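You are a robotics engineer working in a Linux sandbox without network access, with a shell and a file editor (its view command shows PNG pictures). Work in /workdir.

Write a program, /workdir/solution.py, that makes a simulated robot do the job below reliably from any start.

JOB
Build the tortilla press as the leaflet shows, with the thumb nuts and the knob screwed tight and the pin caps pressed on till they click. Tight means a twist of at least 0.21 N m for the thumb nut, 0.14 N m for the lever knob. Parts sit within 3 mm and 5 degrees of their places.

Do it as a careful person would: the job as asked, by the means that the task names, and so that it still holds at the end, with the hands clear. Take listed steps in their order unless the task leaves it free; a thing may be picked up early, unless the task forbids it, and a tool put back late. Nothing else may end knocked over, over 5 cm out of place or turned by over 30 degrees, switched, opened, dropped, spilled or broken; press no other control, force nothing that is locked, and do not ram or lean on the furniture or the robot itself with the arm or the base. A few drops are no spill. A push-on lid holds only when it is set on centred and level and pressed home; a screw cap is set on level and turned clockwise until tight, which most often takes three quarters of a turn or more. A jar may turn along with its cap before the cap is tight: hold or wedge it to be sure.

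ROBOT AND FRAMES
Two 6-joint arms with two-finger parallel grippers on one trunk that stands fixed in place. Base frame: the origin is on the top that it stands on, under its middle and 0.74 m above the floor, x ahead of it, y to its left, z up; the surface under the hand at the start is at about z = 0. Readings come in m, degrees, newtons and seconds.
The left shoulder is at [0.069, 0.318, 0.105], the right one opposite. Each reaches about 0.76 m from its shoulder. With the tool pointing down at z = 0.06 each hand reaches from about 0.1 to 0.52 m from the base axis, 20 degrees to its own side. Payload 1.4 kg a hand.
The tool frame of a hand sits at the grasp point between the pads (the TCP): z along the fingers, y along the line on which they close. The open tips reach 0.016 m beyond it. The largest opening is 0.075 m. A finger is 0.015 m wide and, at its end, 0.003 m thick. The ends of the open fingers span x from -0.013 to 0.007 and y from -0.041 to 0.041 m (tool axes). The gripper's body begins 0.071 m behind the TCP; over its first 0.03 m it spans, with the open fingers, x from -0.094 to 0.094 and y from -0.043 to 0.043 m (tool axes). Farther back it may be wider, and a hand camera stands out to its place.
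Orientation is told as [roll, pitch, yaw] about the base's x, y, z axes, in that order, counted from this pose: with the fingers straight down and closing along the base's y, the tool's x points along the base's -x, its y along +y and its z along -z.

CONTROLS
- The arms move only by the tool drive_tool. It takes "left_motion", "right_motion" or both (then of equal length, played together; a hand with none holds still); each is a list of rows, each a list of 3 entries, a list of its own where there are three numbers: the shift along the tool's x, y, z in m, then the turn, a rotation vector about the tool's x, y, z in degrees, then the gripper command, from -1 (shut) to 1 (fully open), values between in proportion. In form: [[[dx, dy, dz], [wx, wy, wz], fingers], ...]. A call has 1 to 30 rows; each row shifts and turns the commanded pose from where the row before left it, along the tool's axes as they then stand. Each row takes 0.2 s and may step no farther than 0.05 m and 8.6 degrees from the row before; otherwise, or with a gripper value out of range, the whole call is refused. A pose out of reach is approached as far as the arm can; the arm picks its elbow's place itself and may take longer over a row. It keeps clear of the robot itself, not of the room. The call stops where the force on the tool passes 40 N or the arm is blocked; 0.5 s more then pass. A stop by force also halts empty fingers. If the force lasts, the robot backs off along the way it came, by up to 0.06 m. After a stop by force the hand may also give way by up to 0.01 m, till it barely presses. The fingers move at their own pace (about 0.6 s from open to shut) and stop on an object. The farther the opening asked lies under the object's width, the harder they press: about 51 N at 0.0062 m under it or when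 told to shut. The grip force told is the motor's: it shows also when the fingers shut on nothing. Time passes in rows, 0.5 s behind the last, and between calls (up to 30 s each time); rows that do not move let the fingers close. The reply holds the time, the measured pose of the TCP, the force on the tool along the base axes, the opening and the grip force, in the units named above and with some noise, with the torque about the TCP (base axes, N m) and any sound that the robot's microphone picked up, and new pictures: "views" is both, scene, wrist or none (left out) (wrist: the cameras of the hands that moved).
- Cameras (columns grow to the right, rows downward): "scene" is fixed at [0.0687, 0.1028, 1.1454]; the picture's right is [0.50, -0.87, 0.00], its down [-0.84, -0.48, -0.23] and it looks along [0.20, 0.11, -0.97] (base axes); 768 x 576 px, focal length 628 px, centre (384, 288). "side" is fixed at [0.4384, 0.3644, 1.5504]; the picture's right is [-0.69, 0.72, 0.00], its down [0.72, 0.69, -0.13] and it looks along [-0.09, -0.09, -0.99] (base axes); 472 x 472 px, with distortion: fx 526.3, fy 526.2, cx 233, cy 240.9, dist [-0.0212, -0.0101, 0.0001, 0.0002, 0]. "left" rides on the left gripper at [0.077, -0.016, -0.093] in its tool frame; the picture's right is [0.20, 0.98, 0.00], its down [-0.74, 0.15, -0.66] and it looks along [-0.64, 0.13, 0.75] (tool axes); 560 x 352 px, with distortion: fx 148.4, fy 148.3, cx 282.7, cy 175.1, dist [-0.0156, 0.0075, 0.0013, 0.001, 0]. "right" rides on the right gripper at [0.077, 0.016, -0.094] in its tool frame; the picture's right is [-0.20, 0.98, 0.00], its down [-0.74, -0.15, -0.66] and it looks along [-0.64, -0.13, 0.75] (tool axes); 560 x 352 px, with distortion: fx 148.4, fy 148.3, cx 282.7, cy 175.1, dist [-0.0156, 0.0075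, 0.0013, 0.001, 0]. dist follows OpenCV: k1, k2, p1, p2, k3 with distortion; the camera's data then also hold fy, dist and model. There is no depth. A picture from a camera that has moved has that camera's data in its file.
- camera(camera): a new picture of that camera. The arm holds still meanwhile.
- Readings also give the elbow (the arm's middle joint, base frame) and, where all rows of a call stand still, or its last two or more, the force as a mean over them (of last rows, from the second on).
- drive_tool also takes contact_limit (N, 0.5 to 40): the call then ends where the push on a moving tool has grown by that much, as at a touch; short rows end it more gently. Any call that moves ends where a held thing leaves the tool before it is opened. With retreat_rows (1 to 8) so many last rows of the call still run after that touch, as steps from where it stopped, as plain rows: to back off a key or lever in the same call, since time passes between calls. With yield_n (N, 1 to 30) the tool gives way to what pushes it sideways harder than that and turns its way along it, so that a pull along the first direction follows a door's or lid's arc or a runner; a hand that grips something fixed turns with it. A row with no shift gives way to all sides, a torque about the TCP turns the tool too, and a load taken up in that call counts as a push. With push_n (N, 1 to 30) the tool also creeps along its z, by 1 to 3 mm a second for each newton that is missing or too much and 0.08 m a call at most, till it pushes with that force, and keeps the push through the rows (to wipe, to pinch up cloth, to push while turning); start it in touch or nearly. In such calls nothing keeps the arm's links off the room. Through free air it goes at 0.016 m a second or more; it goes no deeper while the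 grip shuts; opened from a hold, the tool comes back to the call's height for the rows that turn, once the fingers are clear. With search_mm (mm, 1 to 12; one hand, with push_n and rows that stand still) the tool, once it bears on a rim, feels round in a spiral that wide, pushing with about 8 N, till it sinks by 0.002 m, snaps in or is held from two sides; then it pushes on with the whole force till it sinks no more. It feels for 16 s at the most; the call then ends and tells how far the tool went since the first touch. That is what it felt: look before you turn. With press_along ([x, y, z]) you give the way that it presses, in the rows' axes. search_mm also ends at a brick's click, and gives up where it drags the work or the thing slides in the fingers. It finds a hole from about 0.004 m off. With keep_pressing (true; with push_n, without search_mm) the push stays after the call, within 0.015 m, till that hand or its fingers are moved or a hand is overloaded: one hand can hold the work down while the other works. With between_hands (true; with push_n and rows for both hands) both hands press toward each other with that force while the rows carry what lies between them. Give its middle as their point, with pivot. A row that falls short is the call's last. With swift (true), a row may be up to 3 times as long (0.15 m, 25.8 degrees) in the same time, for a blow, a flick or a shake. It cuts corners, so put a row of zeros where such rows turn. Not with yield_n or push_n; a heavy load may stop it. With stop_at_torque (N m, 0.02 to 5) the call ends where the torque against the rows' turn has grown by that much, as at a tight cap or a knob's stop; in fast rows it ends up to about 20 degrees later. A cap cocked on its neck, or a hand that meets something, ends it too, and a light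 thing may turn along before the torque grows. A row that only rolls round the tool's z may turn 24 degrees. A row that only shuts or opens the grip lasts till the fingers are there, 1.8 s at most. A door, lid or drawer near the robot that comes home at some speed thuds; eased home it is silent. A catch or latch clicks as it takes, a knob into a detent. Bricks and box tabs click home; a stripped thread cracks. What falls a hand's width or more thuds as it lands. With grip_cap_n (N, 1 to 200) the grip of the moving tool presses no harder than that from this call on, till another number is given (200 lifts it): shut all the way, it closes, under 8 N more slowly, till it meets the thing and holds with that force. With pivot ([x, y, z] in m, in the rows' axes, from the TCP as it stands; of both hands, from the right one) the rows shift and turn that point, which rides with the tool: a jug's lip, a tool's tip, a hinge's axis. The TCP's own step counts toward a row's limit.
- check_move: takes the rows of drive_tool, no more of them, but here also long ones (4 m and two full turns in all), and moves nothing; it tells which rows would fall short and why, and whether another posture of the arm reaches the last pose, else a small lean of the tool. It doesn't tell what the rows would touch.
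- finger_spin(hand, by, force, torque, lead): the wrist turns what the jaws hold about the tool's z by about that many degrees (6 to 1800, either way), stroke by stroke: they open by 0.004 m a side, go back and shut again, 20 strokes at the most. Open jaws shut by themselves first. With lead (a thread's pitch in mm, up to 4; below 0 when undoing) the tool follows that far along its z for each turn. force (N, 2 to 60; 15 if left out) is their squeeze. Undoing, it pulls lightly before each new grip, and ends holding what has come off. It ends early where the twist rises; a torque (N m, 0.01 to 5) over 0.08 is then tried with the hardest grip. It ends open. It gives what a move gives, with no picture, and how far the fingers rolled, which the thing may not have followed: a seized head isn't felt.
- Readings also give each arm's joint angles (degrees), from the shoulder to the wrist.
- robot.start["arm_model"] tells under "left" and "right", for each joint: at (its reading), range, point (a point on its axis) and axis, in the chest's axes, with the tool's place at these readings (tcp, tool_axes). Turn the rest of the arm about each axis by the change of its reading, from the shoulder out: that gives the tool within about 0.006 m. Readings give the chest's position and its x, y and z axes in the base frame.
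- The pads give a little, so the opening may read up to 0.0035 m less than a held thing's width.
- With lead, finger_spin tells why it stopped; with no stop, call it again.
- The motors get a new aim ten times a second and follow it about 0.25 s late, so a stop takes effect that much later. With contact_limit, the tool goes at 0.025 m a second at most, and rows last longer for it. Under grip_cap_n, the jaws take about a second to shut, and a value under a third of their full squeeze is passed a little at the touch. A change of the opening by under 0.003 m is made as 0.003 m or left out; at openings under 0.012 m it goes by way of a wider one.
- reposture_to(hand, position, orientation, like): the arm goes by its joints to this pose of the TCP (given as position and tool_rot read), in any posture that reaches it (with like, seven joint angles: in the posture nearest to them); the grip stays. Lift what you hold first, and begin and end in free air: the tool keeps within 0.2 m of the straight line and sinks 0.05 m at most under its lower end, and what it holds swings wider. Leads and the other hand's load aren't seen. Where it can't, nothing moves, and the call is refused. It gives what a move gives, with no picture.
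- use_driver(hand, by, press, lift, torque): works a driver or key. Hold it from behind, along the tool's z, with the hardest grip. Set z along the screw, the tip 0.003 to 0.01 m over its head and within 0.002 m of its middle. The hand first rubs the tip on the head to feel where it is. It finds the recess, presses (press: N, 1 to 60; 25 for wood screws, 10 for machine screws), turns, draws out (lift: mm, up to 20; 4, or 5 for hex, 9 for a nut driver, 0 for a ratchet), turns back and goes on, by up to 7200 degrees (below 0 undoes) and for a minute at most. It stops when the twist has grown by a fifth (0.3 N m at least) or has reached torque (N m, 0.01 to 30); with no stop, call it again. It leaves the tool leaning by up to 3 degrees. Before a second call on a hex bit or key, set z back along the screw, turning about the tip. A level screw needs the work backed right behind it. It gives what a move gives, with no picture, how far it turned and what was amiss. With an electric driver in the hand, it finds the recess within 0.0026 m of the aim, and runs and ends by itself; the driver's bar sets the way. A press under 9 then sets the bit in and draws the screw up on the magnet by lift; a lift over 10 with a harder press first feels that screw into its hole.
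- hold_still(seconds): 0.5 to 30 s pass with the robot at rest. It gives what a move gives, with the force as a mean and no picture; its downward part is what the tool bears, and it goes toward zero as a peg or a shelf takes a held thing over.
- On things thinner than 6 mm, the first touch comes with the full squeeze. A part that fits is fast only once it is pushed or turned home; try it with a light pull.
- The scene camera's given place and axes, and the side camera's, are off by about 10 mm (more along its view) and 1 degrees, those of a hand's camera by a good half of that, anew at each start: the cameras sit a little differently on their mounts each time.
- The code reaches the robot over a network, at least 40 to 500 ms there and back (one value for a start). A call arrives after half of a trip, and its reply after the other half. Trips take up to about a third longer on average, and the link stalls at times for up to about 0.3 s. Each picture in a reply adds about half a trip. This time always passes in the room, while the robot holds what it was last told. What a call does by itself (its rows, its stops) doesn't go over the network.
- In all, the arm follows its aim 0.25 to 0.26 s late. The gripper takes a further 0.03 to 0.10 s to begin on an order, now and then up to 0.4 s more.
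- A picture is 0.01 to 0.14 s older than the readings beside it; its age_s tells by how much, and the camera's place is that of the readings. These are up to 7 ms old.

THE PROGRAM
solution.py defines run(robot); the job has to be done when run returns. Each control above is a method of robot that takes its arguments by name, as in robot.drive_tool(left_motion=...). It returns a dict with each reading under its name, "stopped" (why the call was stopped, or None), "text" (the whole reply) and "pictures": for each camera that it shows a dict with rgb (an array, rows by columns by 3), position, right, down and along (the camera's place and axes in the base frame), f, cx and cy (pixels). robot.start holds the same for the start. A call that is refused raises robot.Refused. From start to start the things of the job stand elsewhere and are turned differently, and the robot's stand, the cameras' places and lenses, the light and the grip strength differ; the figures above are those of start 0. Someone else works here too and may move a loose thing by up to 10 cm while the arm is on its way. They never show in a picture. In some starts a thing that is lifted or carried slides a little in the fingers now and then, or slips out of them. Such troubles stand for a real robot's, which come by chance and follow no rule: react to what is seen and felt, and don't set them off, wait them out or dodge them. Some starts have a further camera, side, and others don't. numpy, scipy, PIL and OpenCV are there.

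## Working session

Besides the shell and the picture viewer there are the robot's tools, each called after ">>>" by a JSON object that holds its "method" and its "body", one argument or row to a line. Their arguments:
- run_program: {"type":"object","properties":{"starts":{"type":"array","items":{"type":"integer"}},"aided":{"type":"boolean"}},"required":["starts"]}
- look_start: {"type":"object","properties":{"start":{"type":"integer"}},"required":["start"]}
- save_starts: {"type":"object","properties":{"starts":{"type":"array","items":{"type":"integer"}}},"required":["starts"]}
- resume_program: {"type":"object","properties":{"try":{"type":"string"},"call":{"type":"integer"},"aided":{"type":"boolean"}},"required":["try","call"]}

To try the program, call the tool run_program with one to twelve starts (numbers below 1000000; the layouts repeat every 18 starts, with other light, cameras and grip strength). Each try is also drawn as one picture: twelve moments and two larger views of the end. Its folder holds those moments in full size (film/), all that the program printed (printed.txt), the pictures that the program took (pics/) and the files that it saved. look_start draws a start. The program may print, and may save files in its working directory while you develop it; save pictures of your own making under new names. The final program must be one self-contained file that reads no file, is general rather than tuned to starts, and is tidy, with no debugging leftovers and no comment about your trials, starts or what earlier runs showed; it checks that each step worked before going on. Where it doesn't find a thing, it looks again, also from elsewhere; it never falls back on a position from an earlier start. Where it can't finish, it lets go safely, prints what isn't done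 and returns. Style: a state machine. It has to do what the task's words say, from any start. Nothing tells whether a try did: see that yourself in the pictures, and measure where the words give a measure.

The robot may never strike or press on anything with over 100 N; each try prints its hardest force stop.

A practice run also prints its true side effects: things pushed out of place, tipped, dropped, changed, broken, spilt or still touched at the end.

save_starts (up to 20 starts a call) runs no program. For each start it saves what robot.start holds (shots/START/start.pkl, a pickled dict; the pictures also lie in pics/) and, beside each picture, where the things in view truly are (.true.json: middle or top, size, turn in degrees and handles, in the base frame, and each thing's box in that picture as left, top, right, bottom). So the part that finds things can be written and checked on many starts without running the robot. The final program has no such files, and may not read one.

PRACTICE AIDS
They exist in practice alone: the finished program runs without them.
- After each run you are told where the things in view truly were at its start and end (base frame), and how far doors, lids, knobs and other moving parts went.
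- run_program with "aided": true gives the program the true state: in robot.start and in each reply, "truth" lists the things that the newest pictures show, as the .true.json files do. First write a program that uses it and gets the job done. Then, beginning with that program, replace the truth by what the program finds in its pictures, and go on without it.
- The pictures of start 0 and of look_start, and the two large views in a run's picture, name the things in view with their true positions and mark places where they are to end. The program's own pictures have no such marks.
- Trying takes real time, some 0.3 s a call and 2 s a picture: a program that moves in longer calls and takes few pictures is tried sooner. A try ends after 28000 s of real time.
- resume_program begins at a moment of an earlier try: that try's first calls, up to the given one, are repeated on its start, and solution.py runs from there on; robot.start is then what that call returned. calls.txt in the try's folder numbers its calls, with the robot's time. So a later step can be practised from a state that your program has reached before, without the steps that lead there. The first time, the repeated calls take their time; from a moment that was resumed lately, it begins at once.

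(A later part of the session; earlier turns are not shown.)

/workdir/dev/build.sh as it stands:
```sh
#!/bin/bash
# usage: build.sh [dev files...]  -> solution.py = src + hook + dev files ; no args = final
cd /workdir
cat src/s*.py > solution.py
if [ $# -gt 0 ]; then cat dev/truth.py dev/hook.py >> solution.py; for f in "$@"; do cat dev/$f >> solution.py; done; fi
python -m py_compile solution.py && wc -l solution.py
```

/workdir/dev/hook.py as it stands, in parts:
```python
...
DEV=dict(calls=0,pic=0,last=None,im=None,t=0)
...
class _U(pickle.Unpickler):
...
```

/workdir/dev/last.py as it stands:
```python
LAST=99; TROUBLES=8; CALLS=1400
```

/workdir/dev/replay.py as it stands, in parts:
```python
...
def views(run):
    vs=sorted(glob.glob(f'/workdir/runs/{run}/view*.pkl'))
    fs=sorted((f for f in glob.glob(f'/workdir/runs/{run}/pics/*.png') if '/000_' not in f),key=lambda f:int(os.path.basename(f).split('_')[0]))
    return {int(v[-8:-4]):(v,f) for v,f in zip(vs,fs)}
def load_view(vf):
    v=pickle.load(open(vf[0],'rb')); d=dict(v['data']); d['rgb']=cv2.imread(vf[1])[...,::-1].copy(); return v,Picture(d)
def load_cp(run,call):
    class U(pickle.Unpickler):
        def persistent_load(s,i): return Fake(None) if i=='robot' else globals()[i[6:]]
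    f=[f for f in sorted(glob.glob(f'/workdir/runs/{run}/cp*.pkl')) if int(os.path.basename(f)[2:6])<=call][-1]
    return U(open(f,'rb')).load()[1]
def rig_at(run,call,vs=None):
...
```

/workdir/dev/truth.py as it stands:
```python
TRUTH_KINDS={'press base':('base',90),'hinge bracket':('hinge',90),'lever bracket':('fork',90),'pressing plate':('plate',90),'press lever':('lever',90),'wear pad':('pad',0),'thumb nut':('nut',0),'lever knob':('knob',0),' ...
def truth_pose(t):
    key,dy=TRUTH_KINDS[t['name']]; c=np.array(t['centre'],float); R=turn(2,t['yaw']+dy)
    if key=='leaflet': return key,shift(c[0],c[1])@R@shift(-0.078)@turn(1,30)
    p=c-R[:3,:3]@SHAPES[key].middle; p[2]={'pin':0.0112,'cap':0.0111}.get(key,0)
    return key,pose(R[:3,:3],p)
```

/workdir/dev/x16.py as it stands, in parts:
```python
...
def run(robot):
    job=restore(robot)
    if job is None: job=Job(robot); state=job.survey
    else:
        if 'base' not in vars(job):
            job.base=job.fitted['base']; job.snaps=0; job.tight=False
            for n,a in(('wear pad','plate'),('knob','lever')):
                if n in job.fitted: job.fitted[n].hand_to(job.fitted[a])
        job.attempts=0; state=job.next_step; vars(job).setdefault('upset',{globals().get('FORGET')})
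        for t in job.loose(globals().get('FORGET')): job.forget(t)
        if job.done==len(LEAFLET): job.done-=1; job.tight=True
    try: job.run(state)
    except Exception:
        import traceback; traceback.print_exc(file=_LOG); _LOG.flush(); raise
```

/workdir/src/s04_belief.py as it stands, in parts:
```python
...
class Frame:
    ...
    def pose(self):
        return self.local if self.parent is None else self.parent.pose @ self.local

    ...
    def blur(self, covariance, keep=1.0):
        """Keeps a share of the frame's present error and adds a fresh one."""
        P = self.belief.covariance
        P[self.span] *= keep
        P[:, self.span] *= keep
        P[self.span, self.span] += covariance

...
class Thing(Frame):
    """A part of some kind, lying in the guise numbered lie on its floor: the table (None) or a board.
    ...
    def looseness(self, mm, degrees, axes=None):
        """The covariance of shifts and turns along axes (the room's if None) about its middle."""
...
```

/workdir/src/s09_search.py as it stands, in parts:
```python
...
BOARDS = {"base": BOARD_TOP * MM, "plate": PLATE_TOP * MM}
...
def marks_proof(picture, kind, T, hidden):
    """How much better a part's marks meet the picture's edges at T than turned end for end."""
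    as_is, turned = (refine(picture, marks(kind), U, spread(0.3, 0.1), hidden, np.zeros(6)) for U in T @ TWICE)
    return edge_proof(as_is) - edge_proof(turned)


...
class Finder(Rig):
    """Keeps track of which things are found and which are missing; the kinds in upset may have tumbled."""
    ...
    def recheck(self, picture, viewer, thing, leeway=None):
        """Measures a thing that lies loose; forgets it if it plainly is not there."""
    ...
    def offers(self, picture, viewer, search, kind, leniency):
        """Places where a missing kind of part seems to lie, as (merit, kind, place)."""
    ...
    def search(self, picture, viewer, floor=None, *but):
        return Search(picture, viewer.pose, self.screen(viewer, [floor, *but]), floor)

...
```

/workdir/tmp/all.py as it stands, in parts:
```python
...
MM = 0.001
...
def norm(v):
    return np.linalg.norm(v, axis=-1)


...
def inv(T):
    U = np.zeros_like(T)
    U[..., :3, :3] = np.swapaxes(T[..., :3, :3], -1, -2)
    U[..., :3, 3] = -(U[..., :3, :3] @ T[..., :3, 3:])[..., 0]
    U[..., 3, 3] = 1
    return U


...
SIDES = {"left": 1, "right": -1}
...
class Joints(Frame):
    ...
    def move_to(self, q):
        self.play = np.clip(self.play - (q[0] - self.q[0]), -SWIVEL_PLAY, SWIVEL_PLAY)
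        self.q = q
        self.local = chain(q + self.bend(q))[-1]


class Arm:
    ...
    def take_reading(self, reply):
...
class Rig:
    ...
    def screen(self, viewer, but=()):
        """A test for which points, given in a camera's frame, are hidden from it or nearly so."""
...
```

```bash
cd /workdir/dev; export OMP_NUM_THREADS=1; cat > t_board.py <<'E'
from replay import *
import time
def boards(job,p,viewer,kinds,len_):
    out=[]
    for board in [t for t in job.things if t.kind in BOARDS and t.parent not in [a.hand for a in job.arms]]:
        S=job.search(p,viewer,board)
        for k in kinds:
            out+=[(round(float(m),2),k,pl.lie,board.kind,(pl.stand[:3,3]/MM).round().tolist()) for m,k,pl in job.offers(p,viewer,S,k,len_)]
    return sorted(out,reverse=True)
run,lo,hi,step=sys.argv[1],*map(int,sys.argv[2:5]); kinds=sys.argv[5:]; vs=views(run)
for c in [c for c in sorted(vs) if lo<=c<=hi][::step]:
    job,v,p=rig_at(run,c,vs); viewer=job.arms[v['camera']=='right'].camera if v['camera'] in SIDES else job.fixed_cameras[v['camera']]
    for k in kinds:
        if not any(t.kind==k for t in job.missing): job.missing.append(Thing(job.belief,k))
    job.upset=set(kinds); t0=time.time(); o=boards(job,p,viewer,kinds,0.3)
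    if o or len(kinds)==1: print(run[-3:],c,v['camera'],o[:4],'%.1fs'%(time.time()-t0))
E
python3 t_board.py 048_start104 386 450 1 nut | grep -v "^\[" | cut -c1-250
```

```text
104 390 scene [(0.05, 'nut', 0, 'base', [299.0, 160.0, 26.0]), (-0.26, 'nut', 1, 'base', [298.0, 159.0, 26.0])] 1.6s
104 392 left [(-0.04, 'nut', 0, 'base', [305.0, 161.0, 26.0]), (-0.3, 'nut', 1, 'base', [302.0, 162.0, 26.0])] 1.4s
104 395 right [(0.36, 'nut', 0, 'base', [300.0, 171.0, 26.0]), (0.12, 'nut', 0, 'base', [303.0, 175.0, 26.0]), (0.01, 'nut', 1, 'base', [302.0, 171.0, 26.0]), (-0.08, 'nut', 1, 'base', [302.0, 175.0, 26.0])] 1.2s
104 397 scene [(0.02, 'nut', 0, 'base', [299.0, 160.0, 26.0]), (-0.28, 'nut', 1, 'base', [298.0, 160.0, 26.0])] 0.9s
104 398 side [(0.03, 'nut', 0, 'base', [302.0, 164.0, 26.0])] 0.5s
104 400 left [] 0.2s
104 401 scene [] 0.5s
104 402 side [(0.01, 'nut', 0, 'base', [303.0, 163.0, 26.0])] 0.5s
104 405 left [] 0.2s
104 406 scene [(0.03, 'nut', 0, 'base', [299.0, 160.0, 26.0]), (-0.29, 'nut', 1, 'base', [298.0, 160.0, 26.0])] 0.8s
104 407 side [(0.01, 'nut', 0, 'base', [303.0, 164.0, 26.0])] 0.7s
104 409 left [(0.06, 'nut', 0, 'base', [305.0, 164.0, 26.0])] 1.0s
104 411 right [(-0.18, 'nut', 0, 'base', [306.0, 169.0, 26.0]), (-0.24, 'nut', 3, 'base', [309.0, 162.0, 26.0]), (-0.29, 'nut', 0, 'base', [302.0, 158.0, 26.0])] 0.6s
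104 412 scene [(0.04, 'nut', 0, 'base', [298.0, 160.0, 26.0]), (-0.29, 'nut', 1, 'base', [298.0, 160.0, 26.0])] 0.8s
104 413 side [] 0.3s
104 415 left [] 0.4s
104 416 scene [] 0.4s
104 417 side [(0.04, 'nut', 0, 'base', [303.0, 163.0, 26.0])] 0.4s
104 419 left [(0.21, 'nut', 0, 'base', [300.0, 164.0, 26.0]), (0.05, 'nut', 1, 'base', [300.0, 165.0, 26.0]), (-0.22, 'nut', 3, 'base', [309.0, 163.0, 26.0])] 0.4s
104 420 scene [(0.08, 'nut', 0, 'base', [300.0, 159.0, 26.0]), (-0.27, 'nut', 3, 'base', [304.0, 171.0, 26.0])] 0.6s
104 421 side [(0.01, 'nut', 0, 'base', [303.0, 163.0, 26.0])] 0.3s
104 424 left [(0.18, 'nut', 0, 'base', [301.0, 164.0, 26.0]), (-0.2, 'nut', 1, 'base', [300.0, 163.0, 26.0])] 0.6s
104 426 right [] 0.2s
104 427 scene [] 0.6s
104 428 side [(0.03, 'nut', 0, 'base', [303.0, 163.0, 26.0])] 0.4s
104 430 left [] 0.3s
104 431 scene [(0.03, 'nut', 0, 'base', [299.0, 160.0, 26.0]), (-0.27, 'nut', 1, 'base', [298.0, 160.0, 26.0])] 1.2s
104 432 side [(0.03, 'nut', 0, 'base', [302.0, 164.0, 26.0]), (-0.29, 'nut', 2, 'base', [303.0, 170.0, 26.0])] 0.5s
104 434 left [(0.14, 'nut', 0, 'base', [304.0, 166.0, 26.0]), (-0.01, 'nut', 3, 'base', [305.0, 169.0, 26.0]), (-0.14, 'nut', 2, 'base', [303.0, 172.0, 26.0]), (-0.24, 'nut', 3, 'base', [310.0, 157.0, 26.0])] 0.5s
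104 435 scene [(0.04, 'nut', 0, 'base', [299.0, 160.0, 26.0])] 0.8s
104 436 side [(0.01, 'nut', 0, 'base', [303.0, 164.0, 26.0])] 0.6s
104 438 left [] 0.4s
104 439 scene [] 0.6s
104 440 side [(0.03, 'nut', 0, 'base', [303.0, 163.0, 26.0])] 0.5s
104 443 left [] 0.2s
104 444 scene [(0.05, 'nut', 0, 'base', [299.0, 160.0, 26.0]), (-0.27, 'nut', 1, 'base', [298.0, 160.0, 26.0])] 0.8s
104 445 side [(0.04, 'nut', 0, 'base', [302.0, 164.0, 26.0])] 0.4s
104 447 left [(0.13, 'nut', 0, 'base', [304.0, 165.0, 26.0]), (-0.29, 'nut', 3, 'base', [310.0, 165.0, 26.0])] 0.6s
104 449 right [(0.03, 'nut', 0, 'base', [304.0, 169.0, 26.0]), (0.01, 'nut', 1, 'base', [304.0, 171.0, 26.0]), (-0.05, 'nut', 1, 'base', [302.0, 164.0, 26.0]), (-0.18, 'nut', 0, 'base', [302.0, 158.0, 26.0])] 0.5s
104 450 scene [(0.04, 'nut', 0, 'base', [298.0, 161.0, 26.0]), (-0.27, 'nut', 2, 'base', [296.0, 154.0, 26.0]), (-0.29, 'nut', 1, 'base', [298.0, 160.0, 26.0])] 0.8s
```

```bash
cd /workdir/dev; export OMP_NUM_THREADS=1; sed -n 70,86p hook.py; grep CHECKPOINT ../runs/048_start104/log.txt | tail -2; grep -E "^\[38[6-9]" ../runs/048_start104/log.txt | cut -c1-100; (python3 t_board.py 048_start101 60 1000 12 nut cap knob pin pad fork hinge | grep -v "^\[" | cut -c1-200) & (python3 t_board.py 048_start107 60 790 10 nut cap knob pin pad fork hinge | grep -v "^\[" | cut -c1-200); wait
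```

```text
def checkpoint(obj,rig,tag=''):
    rig.call('hold_still',seconds=0.5); DEV['robot']=rig.robot; keep=rig.reply; rig.reply={k:v for k,v in keep.items() if k!='pictures'}
    with open(f"cp{DEV['calls']:04d}_{DEV['t']:.2f}.pkl",'wb') as f: _P(f).dump((DEV['calls'],obj))
    rig.reply=keep; L('CHECKPOINT',tag)
def restore(robot):
    if robot.start['t']<0.5: return None
    DEV['robot']=robot; start=os.getcwd().split('_')[-1]
    files=sorted(f for f in glob.glob(f"/workdir/runs/*_{start}/cp*.pkl") if abs(float(f.split('_')[-1][:-4])-robot.start['t'])<0.011)
    DEV['calls'],obj=_U(open(files[-1],'rb')).load(); [setattr(a.joints,'load',[]) for a in obj.arms if not isinstance(a.joints.load,list)]; L('restored',files[-1]); return obj
_drive=Rig.drive
def drive(self,plans,**o):
    q0={a:(a.q.copy(),a.aim.copy()) for a in plans}
    st=_drive(self,plans,**o)
    if st and 'torque' not in st:
        for a,p in plans.items():
            L('PLAN from',q0[a][0].round(1),'now',a.q.round(1)); [L('  row',i+1,x[0].round(1),(a.as_read(x[0])[:3,3]/MM).round(0)) for i,x in enumerate(p[:30])]
    return st
[358 900s] CHECKPOINT tighten done=4
[359 901s] CHECKPOINT tick_off done=5
[386 945s] drive_tool r n=4 p=[358.8  139.99  87.86] lag=[-0.6 -0.1  1.5] dq=[-0.15  0.12 -0.11  0.1
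[387 947s] drive_tool r n=6 p=[352.39 123.6  115.78] lag=[ 0.55  2.4  -0.69] dq=[ 0.03  0.8  -0.7   
[388 948s] reposture_to r n=0 p=[352.53 123.68 115.38] lag=[ 1.4   2.28 -3.21] dq=[ 0.09  0.83 -0.65
[389 952s] drive_tool r n=17 p=[ 281.86 -341.67  315.73] lag=[1.24 0.78 1.38] dq=[ 0.27  0.21 -0.39 
[389 952s] STATE choose thumb nut 4
107 92 left [(-0.22, 'pin', 1, 'base', [504.0, 231.0, 26.0])] 1.6s
107 753 left [(0.08, 'pin', 1, 'base', [509.0, 195.0, 26.0])] 0.8s
101 554 left [(0.03, 'pin', 2, 'plate', [276.0, 188.0, 43.0]), (-0.05, 'pin', 0, 'plate', [279.0, 177.0, 43.0])] 1.4s
```

```bash
cd /workdir/dev; export OMP_NUM_THREADS=1; python3 - <<'E'
s=open('hook.py').read()
s=s.replace("""    DEV['calls'],obj=_U(open(files[-1],'rb')).load();""","""    exact=bool(files); files=files or sorted((f for f in glob.glob(f"/workdir/runs/{FROM}_{start}/cp*.pkl") if float(f.split('_')[-1][:-4])<robot.start['t']),key=os.path.basename)
    DEV['calls'],obj=_U(open(files[-1],'rb')).load()
    for a in obj.arms if not exact else []: a.take_reading(robot.start); a.aim,a.aim_known,a.opening=a.q,False,a.width
    pass;""")
open('hook.py','w').write(s)
s=open('x16.py').read()
s=s.replace("vars(job).setdefault('upset',{globals().get('FORGET')})","job.upset|={globals().get('FORGET')}-{None}")
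open('x16.py','w').write(s)
E
echo "LAST=6; TROUBLES=4; CALLS=1400; FORGET='nut'; FROM='048'" > last.py; bash build.sh last.py x16.py
```

```text
3208 solution.py
```

>>> {"method": "resume_program", "body": {
  "try": "048_start104",
  "call": 389,
  "aided": false
}}

```text
start 104: the program ran to its end; ended at 1249 s after 102 calls; force stops 0; side effects: none; picture: runs/053_start104/film.png
truly, at the start (base frame, m): press base middle [0.369, 0.242, 0.021], turned -90.0 degrees; hinge bracket middle [0.145, 0.527, 0.025], turned -135.0 degrees; lever bracket middle [0.332, -0.095, 0.046], turned -147.0 degrees; pressing plate middle [0.389, 0.592, 0.031], turned -74.0 degrees; pivot pin middle [0.31, 0.404, 0.011], turned 41.0 degrees; wear pad middle [0.294, 0.063, 0.009], turned 93.0 degrees; press lever middle [0.55, -0.182, 0.017], turned 163.0 degrees; pivot pin middle [0.37, 0.411, 0.011], turned 41.0 degrees; thumb nut middle [0.074, 0.169, 0.008], turned -68.0 degrees; thumb nut middle [0.423, 0.407, 0.008], turned 44.0 degrees; thumb nut middle [0.171, 0.367, 0.008], turned 93.0 degrees; thumb nut middle [0.178, 0.182, 0.008], turned 18.0 degrees; pin cap middle [0.415, 0.063, 0.011], turned -36.0 degrees; pin cap middle [0.424, 0.107, 0.011], turned 2.0 degrees; lever knob middle [0.183, 0.101, 0.017], turned -73.0 degrees; pin rest middle [0.341, 0.397, 0.007], turned -83.0 degrees
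truly, at the end (base frame, m): press base middle [0.369, 0.242, 0.021], turned -90.0 degrees; hinge bracket middle [0.487, 0.244, 0.051], turned 91.0 degrees; lever bracket middle [0.25, 0.241, 0.072], turned -90.0 degrees; pressing plate middle [0.389, 0.592, 0.031], turned -74.0 degrees; pivot pin middle [0.31, 0.404, 0.011], turned 41.0 degrees; wear pad middle [0.294, 0.063, 0.009], turned 93.0 degrees; press lever middle [0.55, -0.182, 0.017], turned 163.0 degrees; pivot pin middle [0.37, 0.411, 0.011], turned 41.0 degrees; thumb nut middle [0.487, 0.175, 0.037], turned -106.0 degrees; thumb nut middle [0.25, 0.298, 0.037], turned 49.0 degrees; thumb nut middle [0.486, 0.311, 0.037], turned 1.0 degrees; thumb nut middle [0.251, 0.184, 0.037], turned -20.0 degrees; pin cap middle [0.415, 0.063, 0.011], turned -36.0 degrees; pin cap middle [0.424, 0.107, 0.011], turned 2.0 degrees; lever knob middle [0.183, 0.101, 0.017], turned -73.0 degrees; tortilla press leaflet middle [0.632, 0.23, 0.133], turned -90.0 degrees
thumb nut 4: done
```

```bash
cd /workdir/dev; export OMP_NUM_THREADS=1; grep -E "STATE|LIE|SCAN|TROUBLE|MOVE" ../runs/053_start104/log.txt | cut -c1-120 | head -20; cat > t_marks.py <<'E'
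from replay import *
for run in sys.argv[1:]:
    vs=views(run); end=min(int(os.path.basename(f)[2:6]) for f in glob.glob(f'/workdir/runs/{run}/cp*.pkl')); fin=load_cp(run,end)
    res={k:[] for k in('base','plate','lever')}
    for c in sorted(vs):
        if c>end: break
        v,p=load_view(vs[c])
        if not any(k in res for k,_,_ in v['things']): continue
        job=load_cp(run,end); pool=job.things; job.things=[]
        for k,T,_ in v['things']:
            t=min((t for t in pool if t.kind==k),key=lambda t:norm(t.pose[:3,3]-T[:3,3]),default=None)
            if t: pool.remove(t); job.things.append(t)
        for a in job.arms:
            q,a.width,C,H,held=v['arms'][a.name]; a.joints.move_to(q); a.aim=q
        viewer=job.arms[v['camera']=='right'].camera if v['camera'] in SIDES else job.fixed_cameras[v['camera']]
        for t in sorted(job.things,key=largest_first):
            if t.kind in res:
                t.blur(t.looseness((1,1,0.1),(0.05,0.05,0.5))); t.proof=100
                if Finder.recheck(job,p,viewer,t):
                    res[t.kind].append(round(float(marks_proof(p,t.kind,inv(viewer.pose)@t.pose,job.screen(viewer,[t])))))
    print(run[-3:],res,'caps',[round(t.proof) for t in fin.things if t.kind=='cap'])
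E
(python3 t_marks.py 048_start10{0,1,2,3,4,5} | grep -v "^\[") & (python3 t_marks.py 048_start1{06,07,08,09,10,11} | grep -v "^\["); wait
```

```text
[359 0s] STATE choose thumb nut 4
[360 0s] SCAN found [] missing ['nut'] 2.1s
[363 960s] SCAN found [('nut', [300.0, 163.0])] missing [] 1.6s
[365 966s] LIE True nut 0 [ 0. -6. -6. -6.] el 32 d 180 0.5s
[365 966s] SCAN found [] missing [] 1.1s
[367 971s] LIE True nut 0 [  0. -12. -12. -12.] el 32 d 180 0.5s
[367 971s] SCAN found [] missing [] 1.3s
[371 984s] SCAN found [] missing [] 0.6s
[371 984s] MOVE left 0.04  [300.37 163.36  33.99] way [0. 0. 1.] grip [ -1.   1.  21.  44. 165.  -3.] 8.1s
[371 984s] STATE fetch thumb nut 4
[381 1009s] STATE fit thumb nut 4
[404 1066s] STATE tighten thumb nut 4
[460 1248s] STATE tick_off thumb nut 4
106 {'base': [0, 0, 9, 7, 8, 0, 4, 3, 0], 'plate': [0, 2, 28, 51, 13, 2], 'lever': [0, 0, 0, 0, 0]} caps [5, 5]
107 {'base': [6, 13, 4, 8, 6, 5, 0, 3, 13, 1, 0], 'plate': [2, 24, 7, 29, 10, 40, 5, 14, 8, 13], 'lever': [0, 0, 0, 0, 6]} caps [15, 10]
108 {'base': [0, 1, 6, 0, 5, 12, 1, 1, 3, 15, 12, 4, 0, 6, 0], 'plate': [6, 17, 45, 3, 2, 6, 8], 'lever': [0, 0, 3, 0, 0, 0, 0, 3, 0]} caps [5, 10]
109 {'base': [3, 3, 0, 8, 4, 0, 10, 0, 4, 0, 7, 2, 6, 9], 'plate': [12, 6, 42, 12, 42, 11, 16, 30, 38, 19, 9], 'lever': [-1, -1, 0, 1, -1, 0, 2, 0, 7, 3, 15]} caps [5, 5]
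110 {'base': [0, 3, 11, 3, 7, 8, 12, 0, 2, 21, 5, 4], 'plate': [46, 5, 26, 5, 65, 32, 10], 'lever': [0, 2, 1, 5, 4]} caps [5, 10]
111 {'base': [0, 0, 0, 7, 11, 0, 9, 5, 5, 0, 1], 'plate': [1, 0, 14, 11, 6, 0, 12], 'lever': [0, 1, 1, 0, 2, 3, 0, 5]} caps [5, 5]
100 {'base': [0, 0, 0, 3, 0, 4, 5, 5, 0, 1, 6, 1, 0, 0], 'plate': [2, 27, 26, 2, 21, 60, 2, 15], 'lever': [0, 0, 0, 0, 0]} caps [5, 10]
101 {'base': [0, 0, 0, 0, 0, 5, 0, 0, 1, 1, 13, 2, 0, 6, 3], 'plate': [0, 2, 24, 31, 9, 19, 3, 9, 5, 36, 30, 47], 'lever': [0, 0, 3, 0, 0, 0, 0, 1, 1, 0, 0, 6]} caps [5, 5]
102 {'base': [0, 0, 0, 6, 1, 8, 0, 2, 2, 6, 6, 7, 0, 7, 5, 6, 9, 6], 'plate': [0, 31, 21, 44, 7, 31, 3, 11], 'lever': [0, 4, 4, 0, 1, 2, 0, 0, 0, 4, 0, 0, 0, 8, 1, 1]} caps [10, 5]
103 {'base': [0, 0, 4, 3, 1, 15, 1, 3, 0, 1], 'plate': [2, 16, 19, 11, 1, 10, 4], 'lever': [0, 5]} caps [10, 8]
104 {'base': [3, 14, 3, 7, 3, 3, 9, 4, 5], 'plate': [17, 8, 29, 38, 12, 10], 'lever': [0, 0, 0, 4, 0, 0, 2, 5]} caps [5, 10]
105 {'base': [0, 0, 0, 2, 0, 3, 8, 6, 0, 0], 'plate': [39, 22, 1, 39, 18, 31, 1], 'lever': [2, 3, 7]} caps [5, 5]
```

```bash
cd /workdir; wc -l src/*; cat dev/last.py; cat dev/build.sh
```

```text
   137 src/s01_math.py
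   303 src/s02_shapes.py
   233 src/s03_vision.py
   154 src/s04_belief.py
   215 src/s05_arm.py
   177 src/s06_space.py
   151 src/s07_grips.py
   260 src/s08_rig.py
   514 src/s09_search.py
   248 src/s10_plan.py
   187 src/s11_skills.py
   463 src/s12_job.py
  3042 total
LAST=6; TROUBLES=4; CALLS=1400; FORGET='nut'; FROM='048'
#!/bin/bash
# usage: build.sh [dev files...]  -> solution.py = src + hook + dev files ; no args = final
cd /workdir
cat src/s*.py > solution.py
if [ $# -gt 0 ]; then cat dev/truth.py dev/hook.py >> solution.py; for f in "$@"; do cat dev/$f >> solution.py; done; fi
python -m py_compile solution.py && wc -l solution.py
```

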